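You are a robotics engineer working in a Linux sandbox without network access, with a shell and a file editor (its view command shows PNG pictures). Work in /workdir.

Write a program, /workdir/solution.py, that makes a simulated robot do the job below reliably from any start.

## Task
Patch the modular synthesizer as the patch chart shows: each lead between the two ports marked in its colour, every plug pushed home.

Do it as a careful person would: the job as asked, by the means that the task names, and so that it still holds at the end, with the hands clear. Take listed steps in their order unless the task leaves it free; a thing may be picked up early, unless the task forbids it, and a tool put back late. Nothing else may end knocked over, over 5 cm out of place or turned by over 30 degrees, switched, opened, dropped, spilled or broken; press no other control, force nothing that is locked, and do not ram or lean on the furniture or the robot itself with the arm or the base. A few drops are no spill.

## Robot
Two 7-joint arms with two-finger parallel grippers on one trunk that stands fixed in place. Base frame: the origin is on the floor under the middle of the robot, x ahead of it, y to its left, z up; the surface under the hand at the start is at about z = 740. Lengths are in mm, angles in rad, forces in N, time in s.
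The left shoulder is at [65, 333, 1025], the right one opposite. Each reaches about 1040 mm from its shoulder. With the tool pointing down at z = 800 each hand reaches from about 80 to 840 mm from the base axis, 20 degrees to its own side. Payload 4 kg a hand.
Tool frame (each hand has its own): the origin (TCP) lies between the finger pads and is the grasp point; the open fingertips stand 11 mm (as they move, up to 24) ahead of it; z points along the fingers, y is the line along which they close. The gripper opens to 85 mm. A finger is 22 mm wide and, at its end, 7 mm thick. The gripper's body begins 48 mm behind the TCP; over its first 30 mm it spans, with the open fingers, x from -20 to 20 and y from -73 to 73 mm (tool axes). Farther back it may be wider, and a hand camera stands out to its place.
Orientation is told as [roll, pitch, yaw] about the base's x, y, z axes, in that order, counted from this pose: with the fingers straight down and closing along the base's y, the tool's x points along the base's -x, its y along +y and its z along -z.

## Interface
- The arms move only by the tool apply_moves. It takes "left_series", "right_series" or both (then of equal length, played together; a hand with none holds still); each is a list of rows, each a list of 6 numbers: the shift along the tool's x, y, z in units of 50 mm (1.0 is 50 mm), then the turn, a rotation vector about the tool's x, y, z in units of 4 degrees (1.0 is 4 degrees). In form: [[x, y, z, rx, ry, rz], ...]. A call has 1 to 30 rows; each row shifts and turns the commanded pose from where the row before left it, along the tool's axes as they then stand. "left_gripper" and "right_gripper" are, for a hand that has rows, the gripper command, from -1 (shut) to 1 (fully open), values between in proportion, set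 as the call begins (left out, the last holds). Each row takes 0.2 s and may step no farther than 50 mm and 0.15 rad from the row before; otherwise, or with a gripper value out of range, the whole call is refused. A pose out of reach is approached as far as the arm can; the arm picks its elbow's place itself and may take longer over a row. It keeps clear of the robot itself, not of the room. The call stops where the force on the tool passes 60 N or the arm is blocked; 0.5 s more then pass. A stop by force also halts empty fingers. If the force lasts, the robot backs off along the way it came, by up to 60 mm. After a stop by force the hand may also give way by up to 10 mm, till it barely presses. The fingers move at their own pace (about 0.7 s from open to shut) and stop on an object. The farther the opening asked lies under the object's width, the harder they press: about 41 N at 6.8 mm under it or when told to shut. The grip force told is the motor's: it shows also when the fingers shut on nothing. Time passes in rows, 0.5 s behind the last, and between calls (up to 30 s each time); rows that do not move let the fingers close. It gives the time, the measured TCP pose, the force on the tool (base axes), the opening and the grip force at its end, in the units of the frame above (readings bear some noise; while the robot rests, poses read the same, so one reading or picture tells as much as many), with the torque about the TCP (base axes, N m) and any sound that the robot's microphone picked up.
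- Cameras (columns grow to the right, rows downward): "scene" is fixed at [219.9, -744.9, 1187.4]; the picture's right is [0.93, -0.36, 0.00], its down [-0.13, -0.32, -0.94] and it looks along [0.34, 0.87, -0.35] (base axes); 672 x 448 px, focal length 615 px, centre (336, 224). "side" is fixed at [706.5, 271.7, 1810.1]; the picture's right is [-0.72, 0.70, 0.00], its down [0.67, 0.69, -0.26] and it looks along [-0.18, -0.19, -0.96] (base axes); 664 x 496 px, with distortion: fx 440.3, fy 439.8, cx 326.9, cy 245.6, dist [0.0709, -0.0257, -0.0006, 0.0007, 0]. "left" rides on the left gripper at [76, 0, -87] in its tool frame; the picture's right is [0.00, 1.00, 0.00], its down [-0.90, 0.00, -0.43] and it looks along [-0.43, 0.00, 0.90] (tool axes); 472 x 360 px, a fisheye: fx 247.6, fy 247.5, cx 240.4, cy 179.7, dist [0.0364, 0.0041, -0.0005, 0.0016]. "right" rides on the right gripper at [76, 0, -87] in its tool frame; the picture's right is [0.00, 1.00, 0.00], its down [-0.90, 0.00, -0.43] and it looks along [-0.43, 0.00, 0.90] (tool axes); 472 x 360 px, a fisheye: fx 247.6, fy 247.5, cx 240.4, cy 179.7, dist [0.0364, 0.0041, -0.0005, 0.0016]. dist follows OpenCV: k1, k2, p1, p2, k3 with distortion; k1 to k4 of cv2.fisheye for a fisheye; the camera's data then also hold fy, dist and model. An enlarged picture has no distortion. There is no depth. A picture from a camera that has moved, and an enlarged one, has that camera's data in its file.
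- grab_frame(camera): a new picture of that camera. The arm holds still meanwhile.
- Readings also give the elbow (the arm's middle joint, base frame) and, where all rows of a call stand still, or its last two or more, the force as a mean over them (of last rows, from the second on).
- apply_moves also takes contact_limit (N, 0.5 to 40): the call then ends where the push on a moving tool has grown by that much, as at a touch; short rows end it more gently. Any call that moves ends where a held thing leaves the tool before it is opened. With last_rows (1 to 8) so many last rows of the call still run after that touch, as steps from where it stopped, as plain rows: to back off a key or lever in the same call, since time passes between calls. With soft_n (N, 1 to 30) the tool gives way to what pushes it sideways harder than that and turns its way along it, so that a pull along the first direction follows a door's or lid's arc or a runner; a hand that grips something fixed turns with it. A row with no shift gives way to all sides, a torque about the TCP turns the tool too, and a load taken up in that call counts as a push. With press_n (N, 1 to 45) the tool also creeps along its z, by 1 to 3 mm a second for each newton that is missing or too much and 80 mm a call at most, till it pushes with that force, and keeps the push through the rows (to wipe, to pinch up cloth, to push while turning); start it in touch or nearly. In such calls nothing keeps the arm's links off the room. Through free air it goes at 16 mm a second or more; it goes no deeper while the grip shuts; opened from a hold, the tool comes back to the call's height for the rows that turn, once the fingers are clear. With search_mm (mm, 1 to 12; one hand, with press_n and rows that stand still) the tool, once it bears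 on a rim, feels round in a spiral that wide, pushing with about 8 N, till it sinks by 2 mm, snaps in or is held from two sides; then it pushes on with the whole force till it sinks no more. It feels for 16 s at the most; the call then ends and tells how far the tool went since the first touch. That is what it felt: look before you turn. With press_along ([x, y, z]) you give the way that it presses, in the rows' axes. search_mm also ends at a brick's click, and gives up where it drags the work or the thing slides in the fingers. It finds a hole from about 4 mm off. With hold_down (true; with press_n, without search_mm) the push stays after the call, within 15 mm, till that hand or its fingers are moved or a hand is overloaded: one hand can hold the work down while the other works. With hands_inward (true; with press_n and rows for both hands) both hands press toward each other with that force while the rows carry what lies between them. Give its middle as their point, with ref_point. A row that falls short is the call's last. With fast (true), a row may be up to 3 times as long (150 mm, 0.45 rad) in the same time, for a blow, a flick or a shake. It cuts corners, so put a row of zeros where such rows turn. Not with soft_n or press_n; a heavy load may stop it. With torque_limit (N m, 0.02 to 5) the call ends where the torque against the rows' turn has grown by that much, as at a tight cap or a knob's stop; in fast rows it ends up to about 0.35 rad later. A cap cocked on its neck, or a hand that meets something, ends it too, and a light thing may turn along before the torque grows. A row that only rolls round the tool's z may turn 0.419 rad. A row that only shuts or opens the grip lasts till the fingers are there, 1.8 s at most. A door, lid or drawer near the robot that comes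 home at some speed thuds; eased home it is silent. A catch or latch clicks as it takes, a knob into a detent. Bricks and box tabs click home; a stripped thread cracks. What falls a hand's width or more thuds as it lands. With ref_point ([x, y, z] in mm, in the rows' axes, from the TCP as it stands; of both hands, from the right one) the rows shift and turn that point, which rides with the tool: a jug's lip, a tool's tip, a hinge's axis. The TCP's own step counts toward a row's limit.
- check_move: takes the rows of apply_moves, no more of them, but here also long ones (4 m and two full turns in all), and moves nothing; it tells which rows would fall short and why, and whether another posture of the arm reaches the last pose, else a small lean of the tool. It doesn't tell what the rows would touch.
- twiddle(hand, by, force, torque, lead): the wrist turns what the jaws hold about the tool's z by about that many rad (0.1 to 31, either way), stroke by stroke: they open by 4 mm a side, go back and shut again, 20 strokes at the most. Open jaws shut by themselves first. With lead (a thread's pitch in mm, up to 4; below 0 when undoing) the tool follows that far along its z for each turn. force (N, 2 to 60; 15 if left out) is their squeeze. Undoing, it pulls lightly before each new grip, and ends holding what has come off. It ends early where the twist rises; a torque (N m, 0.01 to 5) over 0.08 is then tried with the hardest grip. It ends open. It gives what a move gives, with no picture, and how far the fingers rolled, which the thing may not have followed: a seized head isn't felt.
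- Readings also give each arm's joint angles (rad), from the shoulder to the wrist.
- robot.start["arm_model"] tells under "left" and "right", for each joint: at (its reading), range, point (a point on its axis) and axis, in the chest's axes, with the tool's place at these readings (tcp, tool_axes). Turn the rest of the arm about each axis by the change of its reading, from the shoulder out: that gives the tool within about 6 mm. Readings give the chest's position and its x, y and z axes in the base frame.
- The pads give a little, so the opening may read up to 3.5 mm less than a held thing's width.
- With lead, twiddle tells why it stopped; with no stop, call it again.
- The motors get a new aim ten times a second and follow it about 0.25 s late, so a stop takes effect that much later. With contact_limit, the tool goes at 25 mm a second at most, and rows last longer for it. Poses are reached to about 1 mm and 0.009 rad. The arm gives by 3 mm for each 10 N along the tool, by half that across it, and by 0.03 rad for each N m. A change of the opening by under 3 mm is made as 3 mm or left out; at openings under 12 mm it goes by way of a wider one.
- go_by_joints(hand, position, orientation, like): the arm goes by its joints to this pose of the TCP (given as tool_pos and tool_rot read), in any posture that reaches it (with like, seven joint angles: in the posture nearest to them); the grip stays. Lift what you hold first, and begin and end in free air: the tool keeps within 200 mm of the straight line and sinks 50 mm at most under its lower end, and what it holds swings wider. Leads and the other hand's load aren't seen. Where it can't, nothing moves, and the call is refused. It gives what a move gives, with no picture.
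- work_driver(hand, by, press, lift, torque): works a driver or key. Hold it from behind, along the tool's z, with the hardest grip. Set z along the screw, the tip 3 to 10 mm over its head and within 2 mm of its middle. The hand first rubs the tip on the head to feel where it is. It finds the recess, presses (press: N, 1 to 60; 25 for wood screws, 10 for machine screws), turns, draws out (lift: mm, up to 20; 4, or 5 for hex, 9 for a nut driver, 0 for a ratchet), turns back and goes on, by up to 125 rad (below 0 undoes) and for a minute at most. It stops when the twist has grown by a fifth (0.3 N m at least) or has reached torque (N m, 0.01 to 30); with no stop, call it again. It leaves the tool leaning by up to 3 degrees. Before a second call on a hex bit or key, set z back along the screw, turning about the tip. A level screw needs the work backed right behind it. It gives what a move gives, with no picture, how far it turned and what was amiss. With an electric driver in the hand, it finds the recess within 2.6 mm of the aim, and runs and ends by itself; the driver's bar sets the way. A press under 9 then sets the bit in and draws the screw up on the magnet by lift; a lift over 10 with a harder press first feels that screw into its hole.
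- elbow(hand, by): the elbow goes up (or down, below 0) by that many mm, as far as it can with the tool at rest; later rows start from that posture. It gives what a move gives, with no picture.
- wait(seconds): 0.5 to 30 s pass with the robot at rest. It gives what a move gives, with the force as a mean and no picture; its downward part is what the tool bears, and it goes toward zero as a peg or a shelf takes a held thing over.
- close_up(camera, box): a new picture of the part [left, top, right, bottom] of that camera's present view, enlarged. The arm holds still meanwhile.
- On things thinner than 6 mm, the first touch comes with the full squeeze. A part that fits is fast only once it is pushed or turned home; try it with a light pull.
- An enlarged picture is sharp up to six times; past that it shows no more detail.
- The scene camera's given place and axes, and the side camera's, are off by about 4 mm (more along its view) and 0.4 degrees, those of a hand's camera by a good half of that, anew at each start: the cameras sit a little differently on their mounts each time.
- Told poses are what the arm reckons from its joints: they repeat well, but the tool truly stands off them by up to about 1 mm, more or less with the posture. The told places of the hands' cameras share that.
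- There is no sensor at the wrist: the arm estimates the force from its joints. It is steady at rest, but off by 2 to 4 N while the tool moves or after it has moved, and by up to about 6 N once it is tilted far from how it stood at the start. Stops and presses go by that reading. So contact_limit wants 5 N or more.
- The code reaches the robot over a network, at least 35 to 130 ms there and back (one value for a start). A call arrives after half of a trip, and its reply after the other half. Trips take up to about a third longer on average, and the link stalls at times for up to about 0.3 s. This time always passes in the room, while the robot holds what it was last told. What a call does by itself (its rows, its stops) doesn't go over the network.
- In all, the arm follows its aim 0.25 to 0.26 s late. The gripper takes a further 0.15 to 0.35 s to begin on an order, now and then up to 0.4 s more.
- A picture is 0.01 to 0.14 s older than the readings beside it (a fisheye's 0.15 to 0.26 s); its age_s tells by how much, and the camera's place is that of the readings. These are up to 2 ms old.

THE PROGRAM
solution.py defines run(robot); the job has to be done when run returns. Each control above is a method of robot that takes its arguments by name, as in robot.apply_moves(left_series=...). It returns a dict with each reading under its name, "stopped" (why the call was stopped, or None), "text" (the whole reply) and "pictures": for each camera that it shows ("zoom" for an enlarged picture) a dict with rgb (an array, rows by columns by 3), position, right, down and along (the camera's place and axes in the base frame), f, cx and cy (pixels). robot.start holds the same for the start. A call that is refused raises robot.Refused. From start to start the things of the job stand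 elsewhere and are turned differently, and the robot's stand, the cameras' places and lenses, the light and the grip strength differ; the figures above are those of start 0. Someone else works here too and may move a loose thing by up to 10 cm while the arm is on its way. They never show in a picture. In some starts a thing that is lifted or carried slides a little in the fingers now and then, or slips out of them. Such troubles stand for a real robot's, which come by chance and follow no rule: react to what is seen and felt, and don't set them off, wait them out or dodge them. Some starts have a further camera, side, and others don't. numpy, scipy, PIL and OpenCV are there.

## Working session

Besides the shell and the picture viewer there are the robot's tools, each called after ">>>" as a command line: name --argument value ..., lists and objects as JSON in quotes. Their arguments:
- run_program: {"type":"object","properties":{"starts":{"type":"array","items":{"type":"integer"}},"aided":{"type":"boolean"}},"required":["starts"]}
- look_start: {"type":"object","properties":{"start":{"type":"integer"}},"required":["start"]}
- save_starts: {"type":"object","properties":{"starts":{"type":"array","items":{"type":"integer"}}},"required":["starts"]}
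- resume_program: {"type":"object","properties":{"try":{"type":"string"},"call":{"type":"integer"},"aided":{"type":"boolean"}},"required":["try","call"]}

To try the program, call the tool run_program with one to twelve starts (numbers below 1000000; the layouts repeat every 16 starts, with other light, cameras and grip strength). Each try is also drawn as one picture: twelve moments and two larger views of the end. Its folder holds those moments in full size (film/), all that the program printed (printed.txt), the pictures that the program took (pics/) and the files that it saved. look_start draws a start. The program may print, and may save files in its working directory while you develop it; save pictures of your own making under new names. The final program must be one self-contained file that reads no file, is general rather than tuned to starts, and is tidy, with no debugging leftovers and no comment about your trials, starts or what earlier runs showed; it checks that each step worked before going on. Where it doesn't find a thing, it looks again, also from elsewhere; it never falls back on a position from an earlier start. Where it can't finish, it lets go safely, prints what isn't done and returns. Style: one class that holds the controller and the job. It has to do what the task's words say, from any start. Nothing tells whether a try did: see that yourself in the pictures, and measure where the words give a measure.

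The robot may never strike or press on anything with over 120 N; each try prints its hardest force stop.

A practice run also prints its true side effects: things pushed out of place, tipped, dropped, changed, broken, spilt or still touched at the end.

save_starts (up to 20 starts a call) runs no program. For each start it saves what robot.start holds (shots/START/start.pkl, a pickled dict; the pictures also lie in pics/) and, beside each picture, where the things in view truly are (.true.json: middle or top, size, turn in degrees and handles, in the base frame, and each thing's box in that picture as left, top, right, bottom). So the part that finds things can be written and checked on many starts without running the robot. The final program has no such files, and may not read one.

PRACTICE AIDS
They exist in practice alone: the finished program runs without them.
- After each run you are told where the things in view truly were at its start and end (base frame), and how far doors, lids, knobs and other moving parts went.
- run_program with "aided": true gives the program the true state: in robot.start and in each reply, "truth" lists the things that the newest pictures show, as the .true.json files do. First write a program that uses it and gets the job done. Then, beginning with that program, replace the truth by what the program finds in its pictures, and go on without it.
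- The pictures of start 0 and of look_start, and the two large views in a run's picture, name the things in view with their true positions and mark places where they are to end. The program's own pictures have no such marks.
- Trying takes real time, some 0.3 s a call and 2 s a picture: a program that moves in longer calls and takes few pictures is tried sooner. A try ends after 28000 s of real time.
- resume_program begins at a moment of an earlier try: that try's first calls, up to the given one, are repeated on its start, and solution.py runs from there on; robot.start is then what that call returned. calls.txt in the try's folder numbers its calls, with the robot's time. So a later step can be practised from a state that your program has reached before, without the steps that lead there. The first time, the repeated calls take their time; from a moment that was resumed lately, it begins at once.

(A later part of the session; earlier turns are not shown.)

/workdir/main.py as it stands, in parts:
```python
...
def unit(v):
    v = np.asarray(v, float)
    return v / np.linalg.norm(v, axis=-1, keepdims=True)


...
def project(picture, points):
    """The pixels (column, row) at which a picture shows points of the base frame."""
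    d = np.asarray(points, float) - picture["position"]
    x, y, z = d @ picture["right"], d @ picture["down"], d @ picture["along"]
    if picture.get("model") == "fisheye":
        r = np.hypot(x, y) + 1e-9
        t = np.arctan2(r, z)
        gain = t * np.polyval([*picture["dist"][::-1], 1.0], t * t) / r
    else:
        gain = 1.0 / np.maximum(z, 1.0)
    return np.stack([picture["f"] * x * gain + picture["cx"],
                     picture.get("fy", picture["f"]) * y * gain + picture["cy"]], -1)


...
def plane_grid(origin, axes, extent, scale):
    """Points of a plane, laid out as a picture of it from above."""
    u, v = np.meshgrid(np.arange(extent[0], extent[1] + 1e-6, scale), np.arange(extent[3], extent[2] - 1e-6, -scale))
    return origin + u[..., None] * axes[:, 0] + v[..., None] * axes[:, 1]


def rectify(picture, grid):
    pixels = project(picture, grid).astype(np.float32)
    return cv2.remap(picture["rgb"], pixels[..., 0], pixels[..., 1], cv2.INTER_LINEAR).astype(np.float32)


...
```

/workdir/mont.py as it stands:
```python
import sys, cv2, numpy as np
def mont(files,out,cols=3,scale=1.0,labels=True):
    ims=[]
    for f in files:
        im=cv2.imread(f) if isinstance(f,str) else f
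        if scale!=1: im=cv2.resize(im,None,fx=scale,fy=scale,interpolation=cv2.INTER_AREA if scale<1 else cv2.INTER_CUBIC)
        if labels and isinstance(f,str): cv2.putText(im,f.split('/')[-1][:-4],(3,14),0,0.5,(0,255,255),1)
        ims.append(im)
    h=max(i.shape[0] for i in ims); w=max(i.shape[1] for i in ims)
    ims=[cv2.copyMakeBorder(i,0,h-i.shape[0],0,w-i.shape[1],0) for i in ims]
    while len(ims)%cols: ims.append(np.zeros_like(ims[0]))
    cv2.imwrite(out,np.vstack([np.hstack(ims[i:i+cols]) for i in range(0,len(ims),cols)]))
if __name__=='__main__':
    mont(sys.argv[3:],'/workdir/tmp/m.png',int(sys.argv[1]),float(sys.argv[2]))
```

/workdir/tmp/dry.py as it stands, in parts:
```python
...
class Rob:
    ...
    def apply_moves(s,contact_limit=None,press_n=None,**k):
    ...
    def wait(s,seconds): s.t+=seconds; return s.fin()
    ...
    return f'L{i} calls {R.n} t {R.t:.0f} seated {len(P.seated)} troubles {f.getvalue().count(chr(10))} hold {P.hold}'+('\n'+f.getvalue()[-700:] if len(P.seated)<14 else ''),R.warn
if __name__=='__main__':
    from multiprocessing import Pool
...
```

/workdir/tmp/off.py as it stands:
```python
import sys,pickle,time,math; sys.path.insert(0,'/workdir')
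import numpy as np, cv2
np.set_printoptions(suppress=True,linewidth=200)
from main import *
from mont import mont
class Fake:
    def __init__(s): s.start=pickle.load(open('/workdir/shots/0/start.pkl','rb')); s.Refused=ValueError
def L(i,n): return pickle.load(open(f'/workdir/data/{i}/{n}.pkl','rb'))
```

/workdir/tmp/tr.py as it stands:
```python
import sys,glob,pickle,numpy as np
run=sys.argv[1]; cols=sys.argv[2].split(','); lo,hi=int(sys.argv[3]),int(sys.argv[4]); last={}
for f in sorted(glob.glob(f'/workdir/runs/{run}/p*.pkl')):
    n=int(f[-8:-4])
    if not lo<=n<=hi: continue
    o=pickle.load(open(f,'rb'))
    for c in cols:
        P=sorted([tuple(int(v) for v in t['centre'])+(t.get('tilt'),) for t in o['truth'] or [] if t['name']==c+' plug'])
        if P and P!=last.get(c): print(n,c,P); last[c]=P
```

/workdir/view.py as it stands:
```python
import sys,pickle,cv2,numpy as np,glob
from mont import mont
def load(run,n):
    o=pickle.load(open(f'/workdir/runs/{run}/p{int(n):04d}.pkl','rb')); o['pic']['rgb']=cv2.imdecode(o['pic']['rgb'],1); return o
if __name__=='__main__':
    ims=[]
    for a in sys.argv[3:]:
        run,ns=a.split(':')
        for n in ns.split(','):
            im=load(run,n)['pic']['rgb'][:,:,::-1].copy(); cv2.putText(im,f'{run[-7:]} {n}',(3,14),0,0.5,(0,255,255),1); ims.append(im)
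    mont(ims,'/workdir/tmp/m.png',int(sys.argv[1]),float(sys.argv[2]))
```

```bash
cd /workdir/tmp && cat > top.py <<'E'
from off import *
lay=pickle.load(open('lay.pkl','rb'))
def top(i,names,ext,scale=1.0):
    g=plane_grid(np.array([0,0,742.]),np.eye(3),ext,scale)
    out=np.zeros(g.shape,np.float32); best=np.full(g.shape[:2],9.)
    for n in names:
        p=L(i,n); p=p.get('pic',p)
        if 'rgb' not in p: print(p.keys())
        v=rectify(p,g); px=project(p,g); h,w=p['rgb'].shape[:2]
        s=unit(g-p['position']); ang=np.arccos(s@p['along'])
        ok=(px[...,0]>0)&(px[...,0]<w-1)&(px[...,1]>0)&(px[...,1]<h-1)&((s@p['down']<0.15*(s@p['along']))|(p.get('model')!='fisheye'))
        q=np.where(ok,1/p['f']*np.linalg.norm(g-p['position'],axis=2),9)
        m=q<best; out[m]=v[m]; best[m]=q[m]
    return out.astype(np.uint8)[:,:,::-1].copy()
if __name__=='__main__':
    ims=[]
    for i in map(int,sys.argv[2:]):
        s=sys.argv[1]
        im=top(i,[s+'0',s+'a',s+'b'],(380,900,170,510) if s=='L' else (380,900,-330,30)); cv2.putText(im,str(i),(5,20),0,0.7,(0,255,255),2); ims.append(im)
    mont(ims,'m.png',3,1)
E
python3 -c "
from off import *
o=L(0,'L0'); print(o.keys())
"; python3 top.py L 0 1 2 3 4 5 6 7 8 9 10 11 && cp m.png m1.png && python3 top.py R 0 1 2 3 4 5 6 7 8 9 10 11 && cp m.png m2.png
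```

```text
dict_keys(['pic', 'state', 'truth'])/workdir/tmp/top.py:10: RuntimeWarning: invalid value encountered in arccos
  s=unit(g-p['position']); ang=np.arccos(s@p['along'])
/workdir/tmp/top.py:10: RuntimeWarning: invalid value encountered in arccos
  s=unit(g-p['position']); ang=np.arccos(s@p['along'])
```

View /workdir/tmp/m1.png

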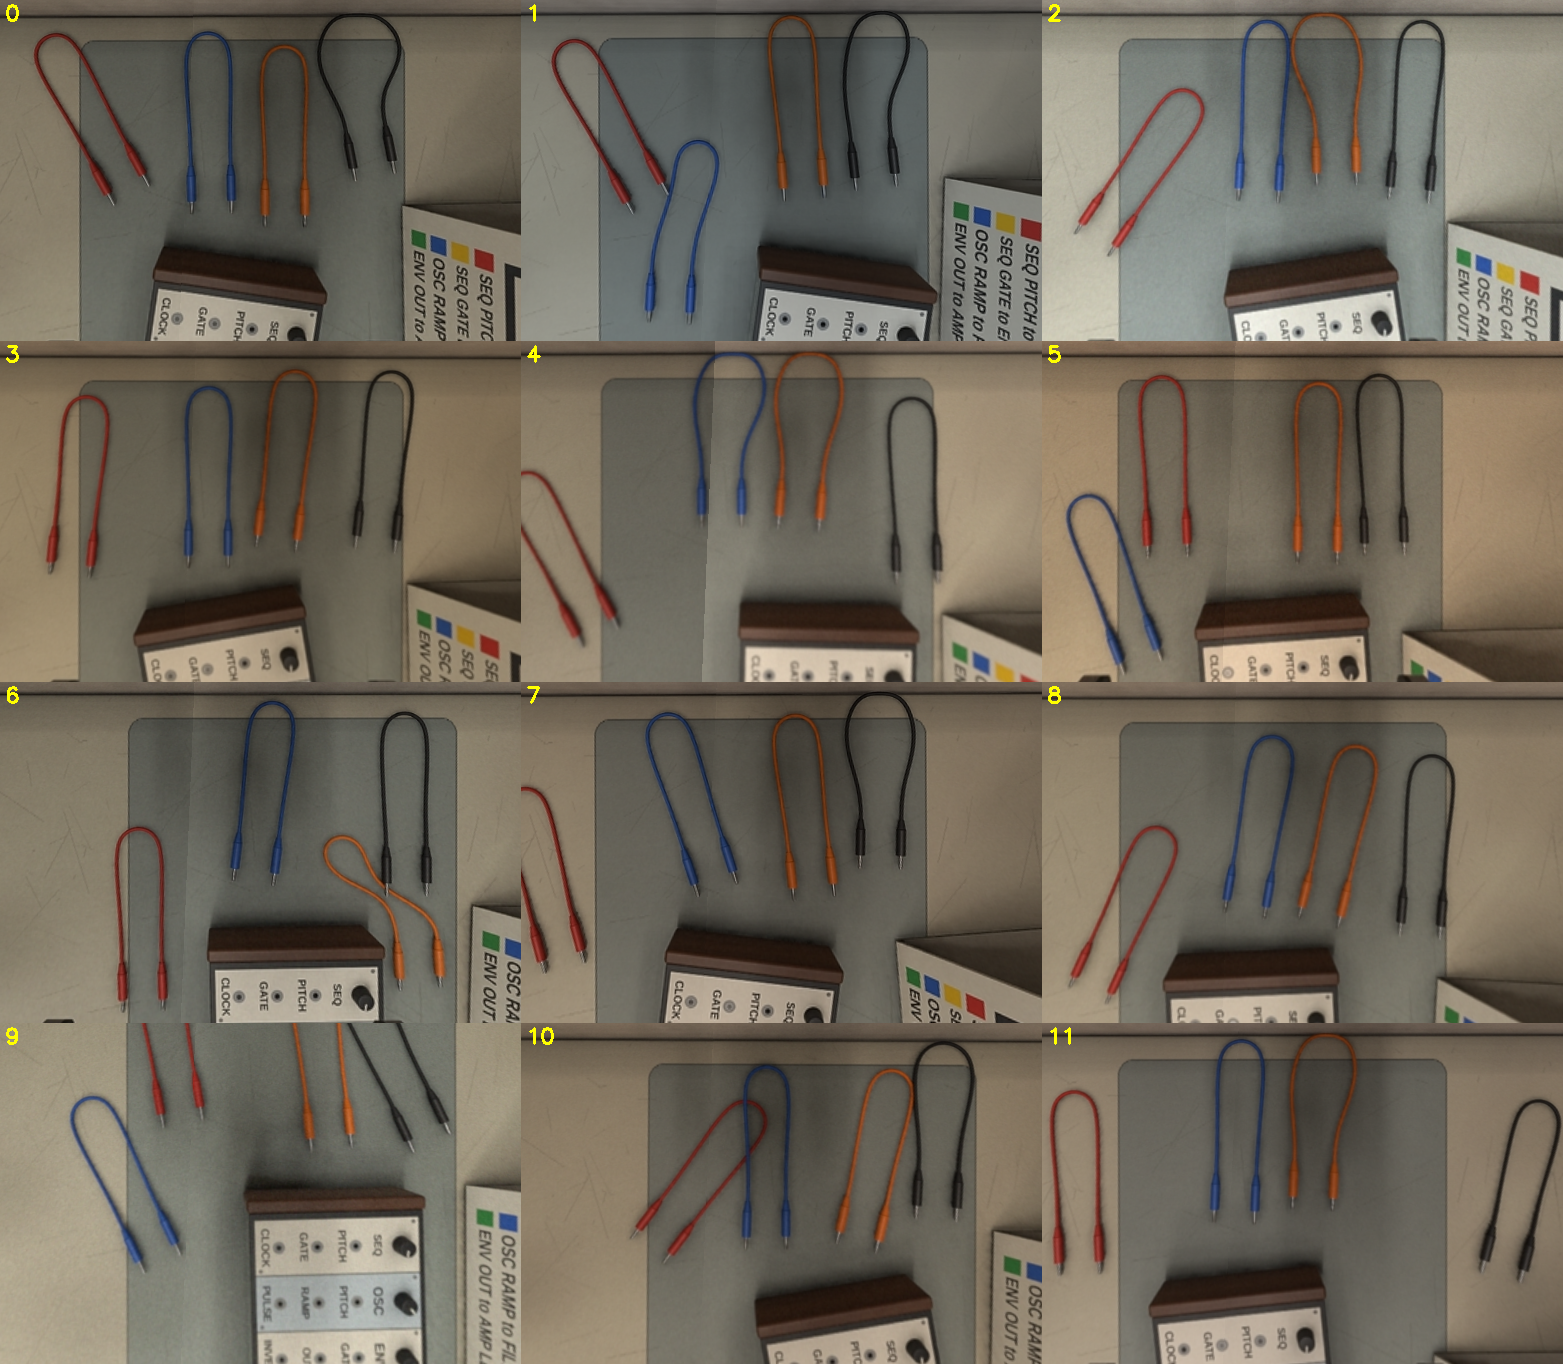

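View /workdir/tmp/m2.png

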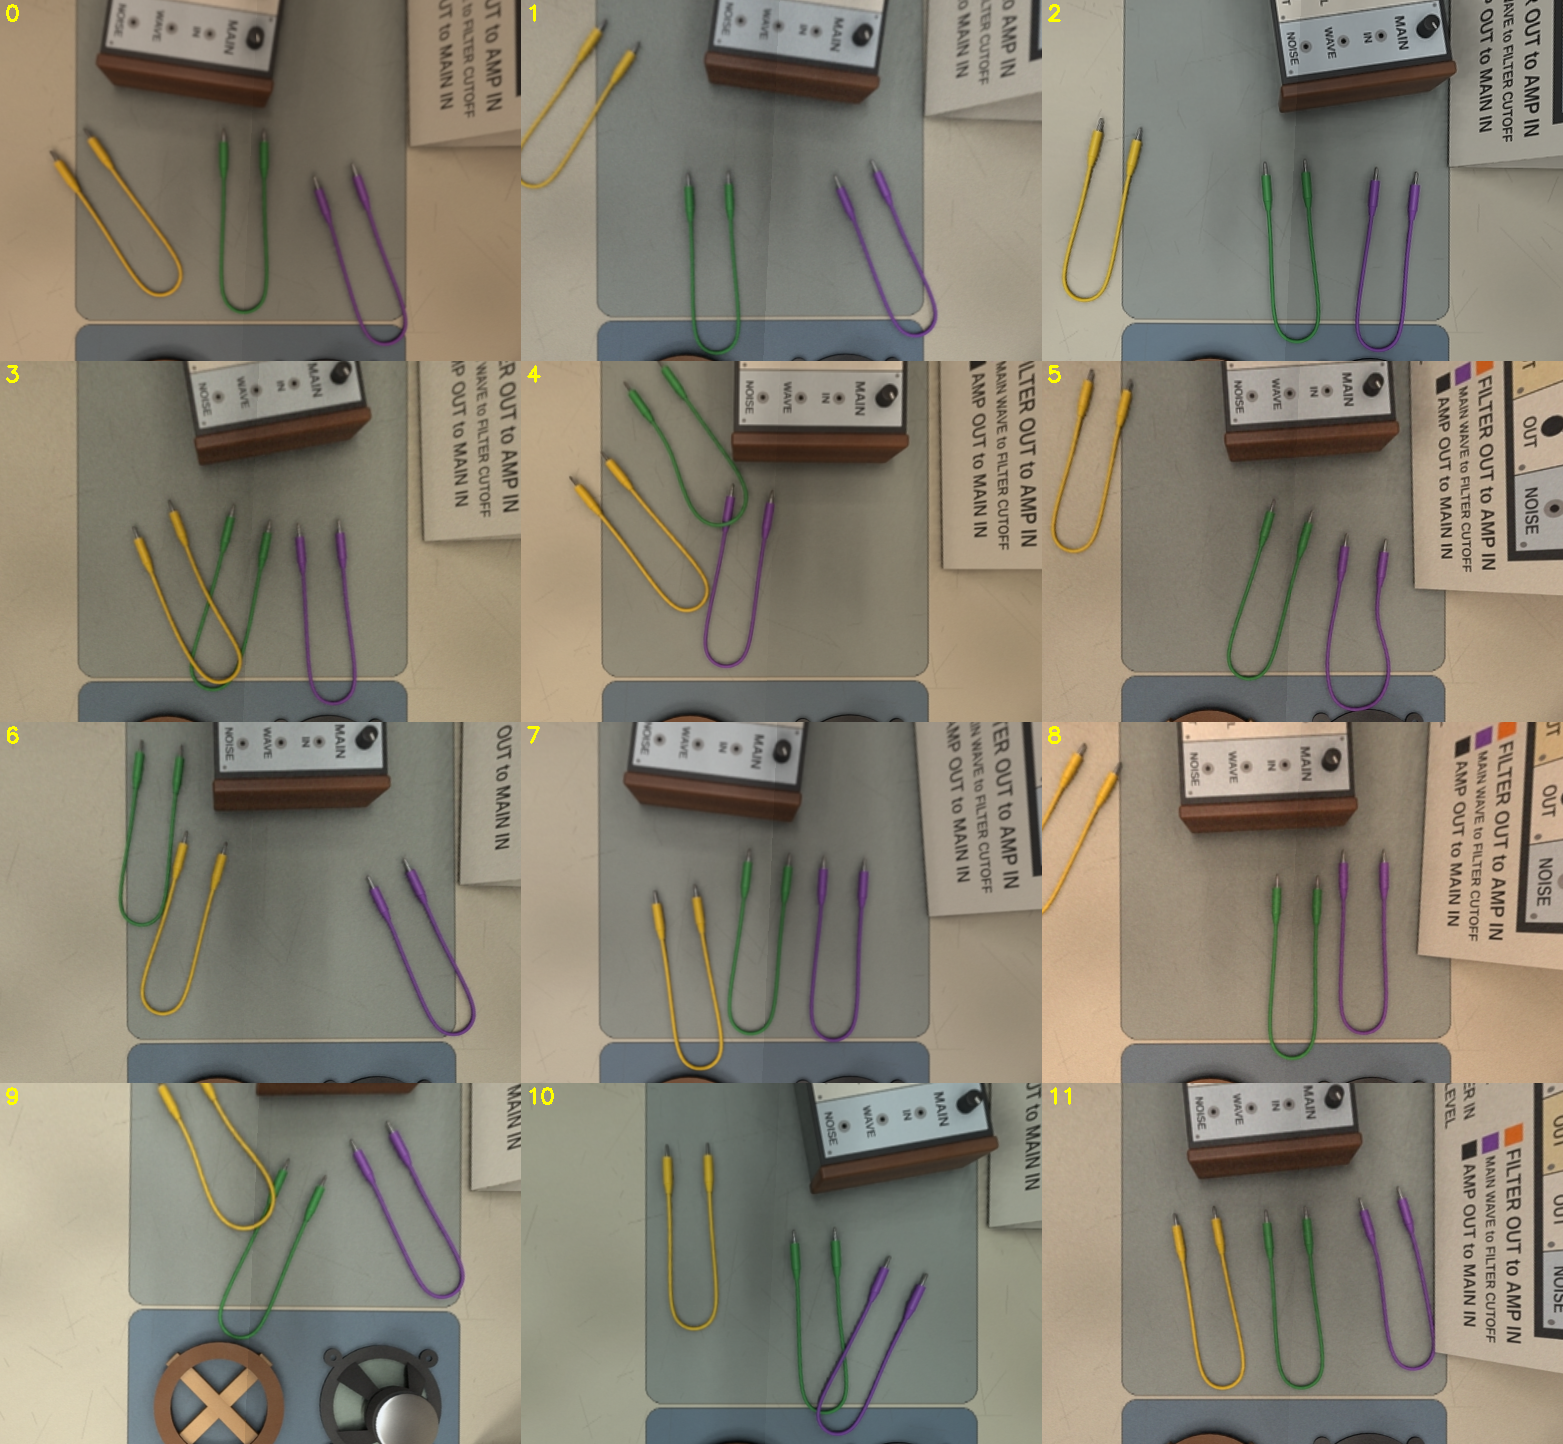

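```bash
cd /workdir && python3 tmp/tr.py 023_start54 blue,orange 1 420 | cut -c1-150 | head -70; grep -n -E '## (STEP|TROUBLE)' runs/023_start54/log.txt | head -60 | cut -c1-150
```

```text
3 blue [(614, 335, 744, 90), (654, 330, 744, 90)]
3 orange [(776, 226, 744, 90), (816, 229, 744, 90)]
63 blue [(468, 478, 745, 88), (805, 483, 745, 85)]
63 orange [(234, -17, 537, 27), (319, -101, 745, 93)]
75 blue [(469, 475, 745, 90), (803, 489, 745, 89)]
333 orange [(381, -5, 882, 28), (400, -85, 1145, 93)]
337 orange [(381, -5, 882, 28), (400, -85, 1144, 93)]
341 orange [(381, -5, 882, 28), (400, -86, 1144, 93)]
343 orange [(381, -5, 882, 28), (400, -85, 1144, 93)]
374 orange [(305, -142, 745, 88), (424, -88, 745, 90)]
386 orange [(391, -6, 879, 28), (400, -86, 1144, 88)]
390 orange [(391, -6, 879, 28), (400, -85, 1144, 88)]
392 orange [(391, -6, 879, 28), (400, -86, 1144, 88)]
400 orange [(391, -6, 879, 28), (400, -85, 1144, 88)]
402 orange [(391, -6, 879, 28), (401, -86, 1144, 88)]
404 orange [(391, -6, 879, 28), (400, -86, 1144, 88)]
81:## STEP red {'left': None, 'right': None}
94:## STEP red {'left': 'across', 'right': None}
106:## STEP red {'left': 'across', 'right': 'upright'}
112:## STEP red {'left': None, 'right': 'upright'}
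122:## STEP red {'left': 'upright', 'right': 'upright'}
145:## STEP red {'left': None, 'right': 'upright'}
164:## STEP yellow {'left': None, 'right': None}
184:## STEP yellow {'left': None, 'right': 'across'}
196:## STEP yellow {'left': 'upright', 'right': 'across'}
202:## STEP yellow {'left': 'upright', 'right': None}
212:## STEP yellow {'left': 'upright', 'right': 'upright'}
233:## STEP yellow {'left': None, 'right': 'upright'}
252:## STEP blue {'left': None, 'right': None}
260:## TROUBLE the blue lead is no longer where it was
261:## STEP blue {'left': None, 'right': None}
271:## TROUBLE a move was stopped: stopped in row 3 (left hand): the force on the tool passed its limit at 60 N (the readings are from after the stop)
272:## STEP blue {'left': None, 'right': None}
274:## TROUBLE a move was stopped: stopped in row 3 (left hand): the arm was blocked (hand on something outside); the commanded pose is now the measur
275:## STEP blue {'left': None, 'right': None}
284:## TROUBLE a move was stopped: stopped in row 2 (left hand): the force on the tool passed its limit at 60 N (the readings are from after the stop)
285:## STEP blue {'left': None, 'right': None}
287:## TROUBLE a move was stopped: stopped in row 3 (left hand): the arm was blocked (hand on something outside); the commanded pose is now the measur
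288:## STEP blue {'left': None, 'right': None}
297:## TROUBLE a move was stopped: stopped in row 2 (left hand): the force on the tool passed its limit at 60 N (the readings are from after the stop)
298:## STEP blue {'left': None, 'right': None}
300:## TROUBLE a move was stopped: stopped in row 3 (left hand): the arm was blocked (hand on something outside); the commanded pose is now the measur
301:## STEP blue {'left': None, 'right': None}
310:## TROUBLE a move was stopped: stopped in row 3 (left hand): the force on the tool passed its limit at 63 N (the readings are from after the stop)
311:## STEP blue {'left': None, 'right': None}
313:## TROUBLE a move was stopped: stopped in row 3 (left hand): the arm was blocked (hand on something outside); the commanded pose is now the measur
314:## STEP purple {'left': None, 'right': None}
328:## STEP purple {'left': None, 'right': 'across'}
340:## STEP purple {'left': 'upright', 'right': 'across'}
346:## STEP purple {'left': 'upright', 'right': None}
356:## STEP purple {'left': 'upright', 'right': 'upright'}
377:## STEP purple {'left': None, 'right': 'upright'}
396:## STEP orange {'left': None, 'right': None}
404:## TROUBLE the orange lead is no longer where it was
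405:## STEP orange {'left': None, 'right': None}
434:## STEP orange {'left': None, 'right': 'across'}
444:## TROUBLE the orange plug does not hang still
445:## STEP orange {'left': None, 'right': 'across'}
454:## TROUBLE no orange plug was seen dangling
455:## STEP orange {'left': None, 'right': 'across'}
468:## TROUBLE no orange plug was seen dangling
469:## STEP orange {'left': None, 'right': 'across'}
484:## STEP orange {'left': None, 'right': None}
497:## STEP orange {'left': None, 'right': 'across'}
511:## TROUBLE the orange plug does not hang still
512:## STEP orange {'left': None, 'right': 'across'}
524:## TROUBLE the orange plug does not hang still
525:## STEP orange {'left': None, 'right': 'across'}
537:## TROUBLE the orange plug does not hang still
538:## STEP orange {'left': None, 'right': 'across'}
552:## STEP orange {'left': None, 'right': None}
565:## STEP orange {'left': None, 'right': 'across'}
579:## TROUBLE the orange plug does not hang still
580:## STEP orange {'left': None, 'right': 'across'}
592:## TROUBLE the orange plug does not hang still
606:## STEP green {'left': None, 'right': None}
```

```bash
cd /workdir && sed -n 20,110p runs/023_start54/log.txt | cut -c1-190
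```

```text
17 t42 go_by |l n0 [ 629.9  204.3 1009.4] w85.2 F[-2.  0. -1.] q[ 0.4  0.4  0.5  2.2  0.8 -0.7 -0.6] el[ 209.  271. 1414.] 
18 grab_frame {'camera': 'left'}
19 close_up {'camera': 'left', 'box': [107, 12, 336, 167]}
20 t45 go_by |l n0 [ 539.8  262.7 1039.6] w85.2 F[-0. -1. -3.] q[ 0.8  0.1  1.1  2.3  1.5 -0.7 -1.1] el[ 107.  294. 1442.] 
21 t49 go_by |l n0 [ 449.7  319.7 1070.2] w85.2 F[ 1.  1. -1.] q[ 0.8  0.3  1.2  1.6  2.7 -1.5 -1.3] el[ 160.  238. 1423.] 
22 t51 go_by |r n0 [ 450.3 -265.2 1070. ] w85.2 F[-1. -4.  0.] q[ 1.   0.3  1.3  1.6  2.7 -1.5 -1.4] el[ 146. -223. 1423.] 
23 t54 go_by |l n0 [ 629.9  360.  1019.4] w85.2 F[-1.  0.  1.] q[ 0.2  0.7  0.7  1.   2.7 -1.5 -1.3] el[ 329.  270. 1343.] 
24 grab_frame {'camera': 'left'}
## lying red 290 0.85 [542.5 209.2 744.5] err [1.6 2.7 0.5] tilt 90; 0.75 [502.7 208.  744.5] err [1.8 2.5 0.5] tilt 90;
25 close_up {'camera': 'left', 'box': [239, 0, 362, 84]}
## lying red 60 0.97 [501.6 207.9 744.5] err [0.7 2.4 0.5] tilt 90; 0.96 [541.4 209.2 744.5] err [0.4 2.7 0.5] tilt 90;
## lying blue 290 0.61 [655.7 332.3 744.5] err [1.5 0.8 0.5] tilt 90; 0.61 [616.2 337.4 744.5] err [2.  0.9 0.5] tilt 90;
26 close_up {'camera': 'left', 'box': [160, 40, 285, 159]}
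## lying blue 60 0.92 [654.6 333.2 744.5] err [0.4 1.7 0.5] tilt 90; 0.92 [614.9 337.9 744.5] err [0.7 1.4 0.5] tilt 90;
## lying orange 290 0.80 [777.1 228.7 744.5] err [1.3 1.2 0.5] tilt 90; 0.79 [817.  231.4 744.5] err [1.1 0.9 0.5] tilt 90;
27 close_up {'camera': 'left', 'box': [83, 0, 199, 100]}
## lying orange 60 0.97 [775.8 228.9 744.5] err [-0.1  1.4  0.5] tilt 90; 0.97 [815.6 231.5 744.5] err [-0.3  1.   0.5] tilt 90;
## lying black 290 0.72 [804.8 322.8 744.5] no truth; 0.66 [765.2 323.3 744.5] no truth;
28 close_up {'camera': 'left', 'box': [72, 36, 185, 156]}
## lying black 60 0.74 [803.2 322.8 744.5] no truth; 0.70 [763.7 322.3 744.5] no truth;
29 t58 go_by |l n0 [ 449.7  319.5 1070.3] w85.2 F[-1.  1.  1.] q[ 0.8  0.3  1.2  1.6  2.7 -1.5 -1.3] el[ 159.  238. 1423.] 
30 t61 go_by |r n0 [ 630.1 -159.9 1020. ] w85.2 F[-1. -2. -0.] q[ 0.5  0.8  0.6  0.9  2.7 -1.6 -1.6] el[ 316. -183. 1325.] 
31 grab_frame {'camera': 'right'}
## lying yellow 290 0.77 [ 560.6 -104.7  744.5] err [ 0.  -1.2  0.5] tilt 90; 0.76 [ 598.7 -115.8  744.5] err [-0.9 -1.4  0.5] tilt 90;
32 close_up {'camera': 'right', 'box': [131, 20, 254, 143]}
## lying yellow 60 0.94 [ 561.5 -104.4  744.5] err [ 0.9 -1.   0.5] tilt 90; 0.93 [ 599.6 -115.4  744.5] err [ 0.  -1.   0.5] tilt 90;
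## lying green 290 0.75 [519.9 -14.3 744.5] err [ 0.1 -0.8  0.5] tilt 90; 0.75 [559.4 -19.9 744.5] err [-0.4 -1.5  0.5] tilt 90;
33 close_up {'camera': 'right', 'box': [105, 0, 225, 88]}
## lying green 60 0.96 [520.5 -14.3 744.5] err [ 0.7 -0.8  0.5] tilt 90; 0.96 [560.1 -19.6 744.5] err [ 0.3 -1.1  0.5] tilt 90;
## lying purple 290 0.75 [ 757.3 -149.5  744.5] no truth; 0.74 [ 793.3 -132.3  744.5] no truth;
34 close_up {'camera': 'right', 'box': [264, 52, 382, 170]}
## lying purple 60 0.95 [ 794.  -132.2  744.5] no truth; 0.94 [ 757.7 -148.9  744.5] no truth;
## order ['red', 'yellow', 'blue', 'purple', 'orange', 'green', 'black'] {'red': [(0, 0), (1, 0)], 'yellow': [(0, 1), (2, 0)], 'blue': [(1, 1), (3, 0)], 'green': [(2, 1), (4, 1)], 'purple': 
35 t66 go_by |r n0 [ 449.6 -265.1 1069.7] w85.2 F[ 1. -1. -1.] q[ 1.   0.3  1.3  1.6  2.7 -1.4 -1.4] el[ 144. -224. 1423.] 
36 t75 go_by |l n0 [ 776.   229.1 1029.7] w85.2 F[-2.  2. -1.] q[ 0.3  0.9  0.5  0.6  2.7 -1.5  1.5] el[ 382.  244. 1282.] 
37 t77 apply |l n6 [774.3 229.5 866.4] w21.2 F[2. 1. 0.] q[ 0.3  1.1  0.5  0.6  2.6 -1.4  1.5] el[ 428.  233. 1204.] 
38 close_up {'camera': 'left', 'box': [140, 65, 320, 223]}
## lying orange 60 0.90 [776.  226.5 744.5] err [ 0.1 -1.   0.5] tilt 90; 0.90 [815.6 229.2 744.5] err [-0.3 -1.3  0.5] tilt 90;
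39 t78 apply |l n2 [810.5 229.  866. ] w21.2 F[0. 2. 0.] q[ 0.3  1.1  0.6  0.6  2.6 -1.3  1.5] el[ 433.  235. 1195.] 
40 close_up {'camera': 'left', 'box': [128, 64, 308, 225]}
## lying orange 20 0.91 [815.5 228.2 744.5] err [-0.4 -2.3  0.5] tilt 90;
41 t80 apply |l n6 [812.4 229.2 774.4] w21.2 F[-1.  0.  1.] q[ 0.3  1.3  0.5  0.6  2.6 -1.2  1.6] el[ 451.  233. 1145.] 
42 t83 apply |l n12 [812.2 229.2 767.1] w21.2 F[0. 1. 2.] q[ 0.3  1.3  0.5  0.6  2.6 -1.2  1.6] el[ 452.  233. 1141.] stopped in row 10 (left hand): the force on the tool changed by as much 
43 t85 apply |l n12 [812.3 229.3 767.1] w21.2 F[-1. -0.  2.] q[ 0.3  1.3  0.5  0.6  2.6 -1.2  1.6] el[ 452.  232. 1141.] stopped in row 5 (left hand): the force on the tool changed by as muc
44 t86 apply |l n2 [812.5 229.4 767.2] w21.2 F[-0. -0.  1.] q[ 0.3  1.3  0.5  0.6  2.6 -1.2  1.6] el[ 452.  232. 1142.] 
45 t87 apply |l n1 [812.5 229.4 767.1] w8.8 F[-0. -0.  0.] q[ 0.3  1.3  0.5  0.6  2.6 -1.2  1.6] el[ 452.  232. 1142.] 
46 t89 apply |l n7 [810.9 229.  816. ] w8.8 F[ 2.  2. -2.] q[ 0.3  1.2  0.6  0.5  2.6 -1.3  1.5] el[ 447.  236. 1160.] 
47 t93 apply |l n16 [ 811.6  227.6 1165.1] w8.8 F[ 0.  0. -1.] q[ 0.3  0.8  0.6  0.6  2.6 -1.3  1.5] el[ 340.  247. 1327.] 
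48 t96 go_by |l n0 [ 419.8  228.8 1164.7] w8.8 F[-1.  2. -1.] q[ 1.2  0.3  1.3  1.3  2.9 -1.7  1.5] el[ 109.  230. 1431.] 
49 t107 go_by |l n0 [ 399.4   85.1 1164.9] w8.8 F[2. 1. 1.] q[ 1.3  0.3  1.   1.2  2.8 -1.8 -1.9] el[ 109.  190. 1419.] 
50 t109 go_by |l n0 [ 344.9  -60.6 1090. ] w8.8 F[ 2.  1. -0.] q[ 1.4  0.5  0.8  1.2  2.8 -1.6 -2.2] el[  97.  133. 1395.] 
51 t111 go_by |l n0 [345.2  39.6 939.4] w8.8 F[ 0.  0. -1.] q[ 1.5  0.5  1.   1.8  2.7 -1.1 -1.9] el[  86.  136. 1398.] 
52 t114 go_by |l n0 [345.3 140.2 790.2] w8.8 F[ 1. -0.  2.] q[ 1.1  0.6  0.8  2.2  2.3 -0.6 -1.3] el[ 172.   99. 1359.] 
53 t117 apply |l n12 [345.1 139.8 771.7] w8.8 F[-1.  2. -0.] q[ 1.1  0.7  0.7  2.2  2.3 -0.6 -1.3] el[ 186.   93. 1349.] 
54 t119 apply |l n12 [345.2 139.9 767.5] w8.8 F[ 0. -0.  1.] q[ 1.1  0.7  0.7  2.2  2.2 -0.6 -1.3] el[ 190.   91. 1346.] stopped in row 6 (left hand): the force on the tool changed by as muc
55 t120 wait 
56 t121 apply |l n12 [345.1 139.8 767.5] w8.8 F[-0. -0.  2.] q[ 1.1  0.7  0.7  2.2  2.2 -0.6 -1.3] el[ 190.   91. 1346.] stopped in row 4 (left hand): the force on the tool changed by as muc
57 t123 wait 
58 t124 apply |l n2 [345.3 139.6 769.6] w8.8 F[-0.  2.  1.] q[ 1.1  0.7  0.7  2.2  2.2 -0.6 -1.3] el[ 188.   92. 1347.] 
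59 t125 apply |l n1 [344.9 140.1 769.3] w20.8 F[-1.  2. -1.] q[ 1.1  0.7  0.7  2.2  2.2 -0.6 -1.3] el[ 189.   92. 1347.] 
60 t129 apply |l n15 [ 344.2  141.4 1030. ] w20.8 F[-1. -0. -1.] q[ 1.7  0.2  1.3  1.8  3.  -1.3 -1.9] el[  62.  245. 1437.] MARGIN j5 0.10 
## STEP red {'left': None, 'right': None}
61 t140 go_by |l n0 [ 501.5  207.9 1029.7] w20.8 F[-2.  0. -0.] q[ 0.9  0.5  0.9  1.5  2.8 -1.4  1.6] el[ 194.  188. 1398.] 
62 t142 apply |l n6 [502.  208.3 866.4] w20.8 F[-1.  0.  0.] q[ 0.8  0.7  0.8  1.8  2.6 -1.   1.8] el[ 250.  148. 1353.] 
63 close_up {'camera': 'left', 'box': [153, 70, 331, 227]}
## lying red 60 0.90 [540.7 205.5 744.5] err [-0.2 -1.  -0.5] tilt 90; 0.90 [501.  204.3 744.5] err [ 0.  -1.2 -0.5] tilt 90;
64 t144 apply |l n6 [500.5 203.9 774.8] w20.8 F[-2.  2.  1.] q[ 0.7  0.8  0.7  1.8  2.4 -0.8  1.9] el[ 296.  134. 1313.] 
65 t147 apply |l n12 [500.7 204.1 764.3] w20.8 F[-0.  1.  1.] q[ 0.7  0.8  0.7  1.8  2.4 -0.7  1.9] el[ 302.  133. 1307.] stopped in row 10 (left hand): the force on the tool changed by as m
66 t148 apply |l n12 [500.8 204.  764.3] w20.8 F[0. 0. 1.] q[ 0.7  0.8  0.7  1.8  2.4 -0.7  1.9] el[ 303.  133. 1307.] stopped in row 4 (left hand): the force on the tool changed by as much 
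67 t149 apply |l n2 [501.  203.9 766.5] w20.8 F[-0.  1. -0.] q[ 0.7  0.8  0.7  1.8  2.4 -0.8  1.9] el[ 301.  134. 1308.] 
68 t150 apply |l n1 [501.  203.9 766.4] w8.8 F[-0.  1. -0.] q[ 0.7  0.8  0.7  1.8  2.4 -0.8  1.9] el[ 301.  134. 1308.] 
69 t152 apply |l n7 [500.9 204.4 815.8] w8.8 F[-0. -0. -0.] q[ 0.7  0.7  0.7  1.8  2.5 -0.9  1.8] el[ 274.  141. 1334.] 
70 t156 apply |l n16 [ 499.5  204.1 1164.7] w8.8 F[-0. -1. -1.] q[ 0.8  0.4  0.9  1.1  2.8 -1.8  1.6] el[ 193.  207. 1405.] 
71 t158 go_by |l n0 [ 420.   204.3 1165.1] w8.8 F[-0.  1. -2.] q[ 1.2  0.3  1.2  1.3  2.9 -1.7  1.5] el[ 109.  226. 1430.] 
## STEP red {'left': 'across', 'right': None}
72 t169 go_by |l n0 [ 399.7   84.7 1165.5] w8.8 F[-1.  3. -1.] q[ 1.3  0.3  1.   1.2  2.8 -1.8 -1.9] el[ 111.  193. 1419.] 
73 t172 go_by |r n0 [ 400.2 -145.1  934.4] w85.2 F[-4. -2. -2.] q[ 0.1  0.5  0.3  2.2  2.  -1.3 -0.5] el[ 266. -323. 1392.] 
74 t174 apply |r n3 [ 354.5 -103.1  871.4] w40.4 F[-2. -2. -2.] q[ 0.1  0.6  0.3  2.4  1.7 -1.1 -0.2] el[ 311. -308. 1362.] 
75 close_up {'camera': 'right', 'box': [236, 20, 404, 162]}
76 t176 apply |r n4 [ 445.1 -102.4  869.3] w40.4 F[-4. -3. -1.] q[ 0.1  0.7  0.3  2.1  1.8 -1.2 -0.4] el[ 336. -300. 1341.] 
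77 close_up {'camera': 'right', 'box': [77, 17, 247, 161]}
## dangling [389.1   1.1 869.4] lean [-3.4  2.4] 0.86 err [ 0.1 -0.8 -0.1] tilt 4
78 t178 apply |r n5 [391.1 -46.3 908.4] w40.4 F[-2. -1. -1.] q[ 0.2  0.6  0.2  2.2  1.7 -1.1 -0.5] el[ 292. -284. 1373.] 
79 close_up {'camera': 'right', 'box': [186, 137, 291, 238]}
80 t180 apply |r n6 [390.4 -11.5 885.8] w40.4 F[-3. -2.  2.] q[ 0.3  0.7  0.2  2.2  1.6 -1.1 -0.4] el[ 306. -258. 1359.] 
81 t181 apply |r n1 [390.4 -11.7 885.9] w8.8 F[-3. -2.  2.] q[ 0.3  0.7  0.2  2.2  1.6 -1.1 -0.4] el[ 306. -258. 1359.] 
## STEP red {'left': 'across', 'right': 'upright'}
82 t184 apply |l n8 [ 400.9  124.5 1015.1] w8.8 F[-0.  0. -2.] q[ 0.7  0.2  0.8  2.   2.2 -1.3 -1. ] el[ 148.  270. 1432.] |r n8 [ 400.3  -59.4 1005. ] w8.8 F[-3. -1. -3.] q[ 0.2  0.3  0.2  
83 t186 apply |l n9 [400.4  28.6 879.9] w8.8 F[-0. -0. -3.] q[ 0.4  0.8  0.5  2.2  1.5 -1.4 -0.2] el[ 335.  206. 1318.] |r n9 [ 400.   -57.7 1074.7] w8.8 F[-5. -3. -0.] q[ 0.3  0.2  0.3  2. 
84 t188 apply |l n1 [400.3  28.6 879.9] w40.8 F[-0. -0. -3.] q[ 0.4  0.8  0.5  2.2  1.5 -1.4 -0.2] el[ 335.  206. 1319.] 
85 t189 apply |l n5 [399.7 104.9 890.6] w40.8 F[-0.  0. -3.] q[ 0.4  0.7  0.7  2.2  1.8 -1.4 -0.3] el[ 311.  234. 1349.] 
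```

```bash
cd /workdir && ls runs/023_start54/pics | head; ls runs/023_start54/film; sed -n 40,50p runs/023_start54/calls.txt | cut -c1-200; python3 view.py 3 1.0 023_start54:333,337,341,386,374,372
```

```text
000_left.json
000_left.png
000_right.json
000_right.png
000_scene.json
000_scene.png
000_side.json
000_side.png
004_zoom.json
004_zoom.png
00_0s.png
01_45s.png
02_86s.png
03_156s.png
04_222s.png
05_316s.png
06_438s.png
07_601s.png
08_790s.png
09_977s.png
10_1143s.png
11_1300s.png
40 78.3 s close_up
41 80.4 s apply_moves
42 83.0 s apply_moves
43 84.8 s apply_moves
44 85.8 s apply_moves
45 87.0 s apply_moves
46 89.1 s apply_moves
47 93.0 s apply_moves
48 96.1 s go_by_joints
49 106.8 s go_by_joints
50 108.7 s go_by_jointsTraceback (most recent call last):
  File "/workdir/view.py", line 10, in <module>
    im=load(run,n)['pic']['rgb'][:,:,::-1].copy(); cv2.putText(im,f'{run[-7:]} {n}',(3,14),0,0.5,(0,255,255),1); ims.append(im)
       ~~~~^^^^^^^
  File "/workdir/view.py", line 4, in load
    o=pickle.load(open(f'/workdir/runs/{run}/p{int(n):04d}.pkl','rb')); o['pic']['rgb']=cv2.imdecode(o['pic']['rgb'],1); return o
                  ~~~~^^^^^^^^^^^^^^^^^^^^^^^^^^^^^^^^^^^^^^^^^^^^^^^
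FileNotFoundError: [Errno 2] No such file or directory: '/workdir/runs/023_start54/p0372.pkl'
```

View /workdir/tmp/m.png

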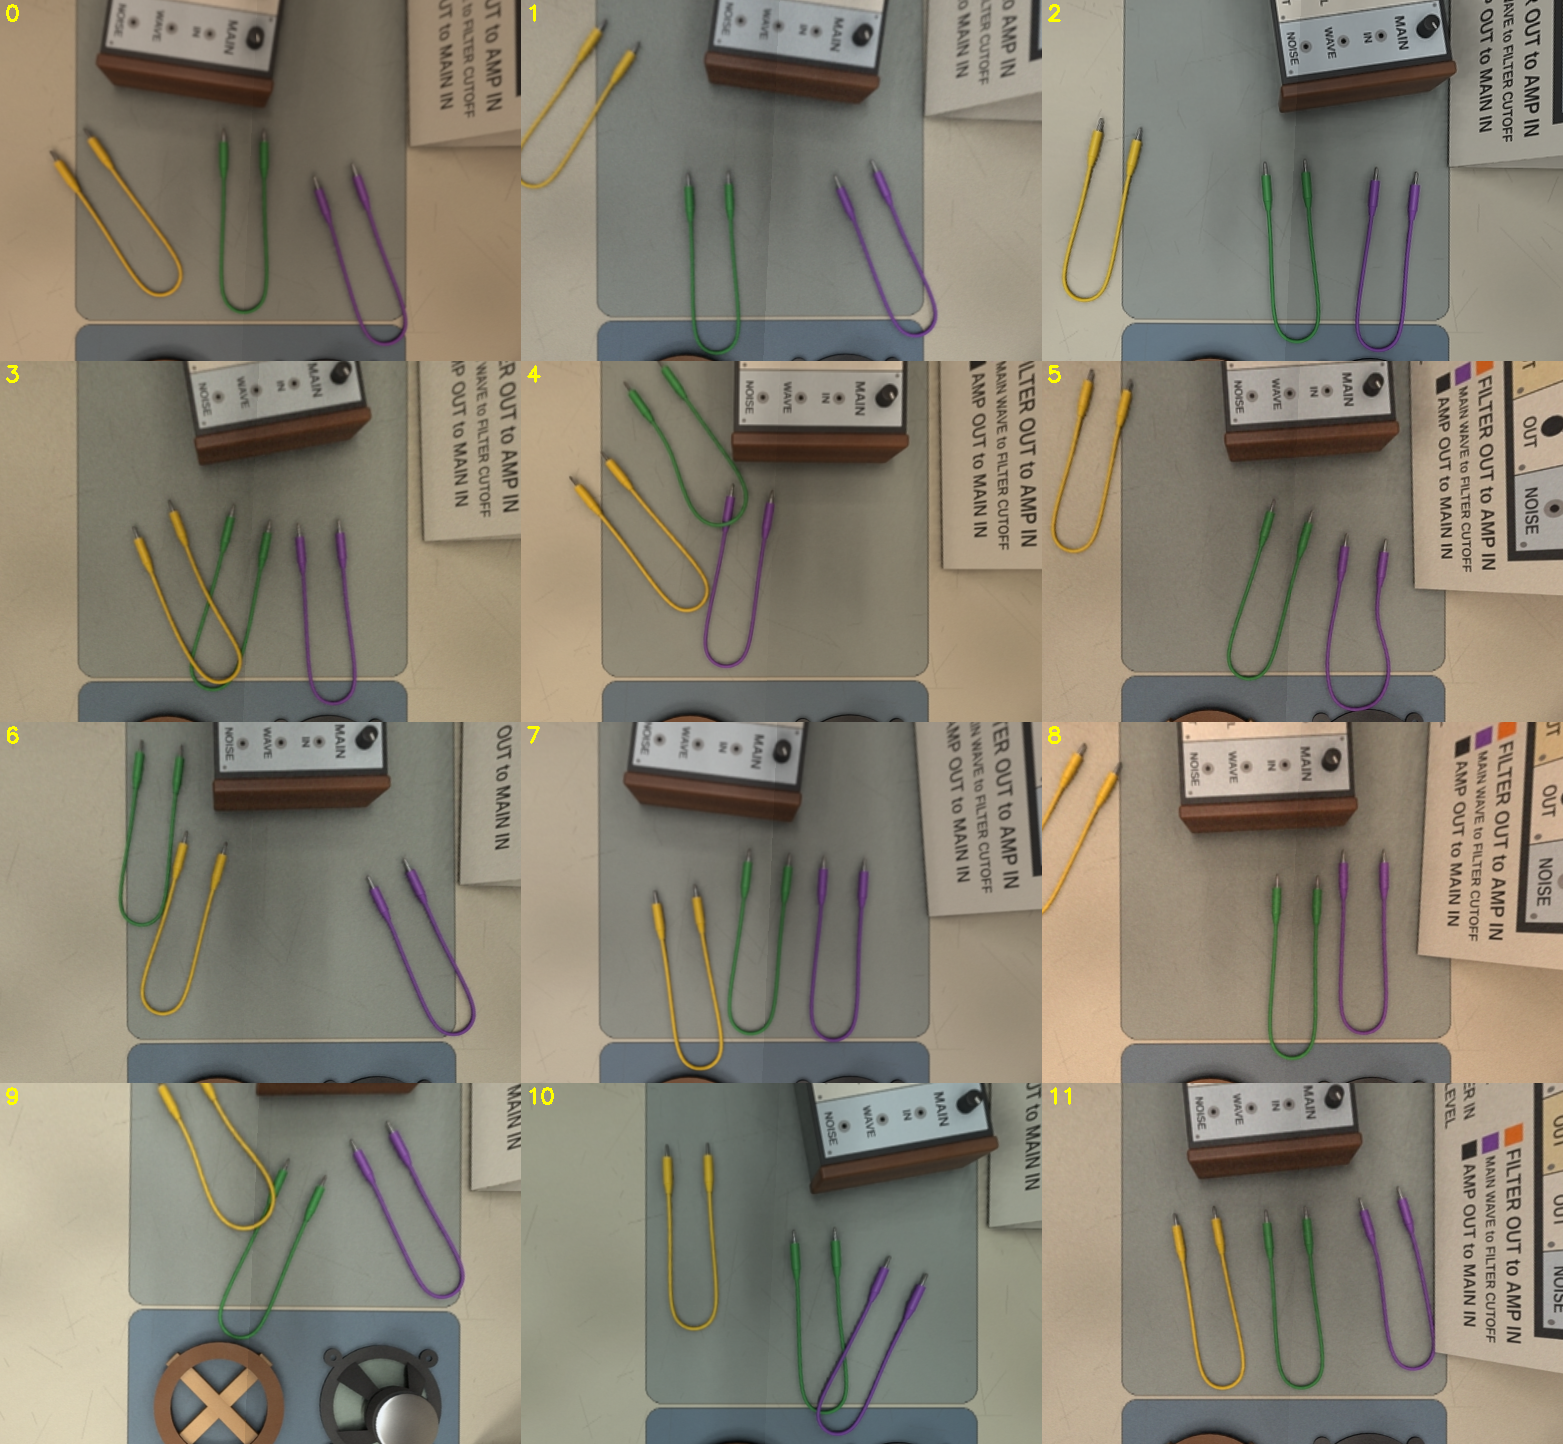

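```bash
cd /workdir && python3 view.py 3 1.0 023_start54:333,337,341,386,374 ; cat > solution.py <<'E'
import numpy as np, pickle
def run(robot):
    print(list(robot.start.keys()))
    def snap(tag):
        o=robot.grab_frame(camera='side')
        print(tag,[(t['name'][:3],[int(v) for v in t['centre']]) for t in o.get('truth',[]) if t['name'] in('blue plug','orange plug')])
    snap('0')
    for k in range(8):
        o=robot.apply_moves(left_series=[[0,0,-0.25,0,0,0]]*4)
        snap(f"{o['time_s']} {o['left_tool_pos']}")
    for k in range(4):
        o=robot.wait(seconds=4); snap(f"{o['time_s']}")
E
```

```text
(no output)
```

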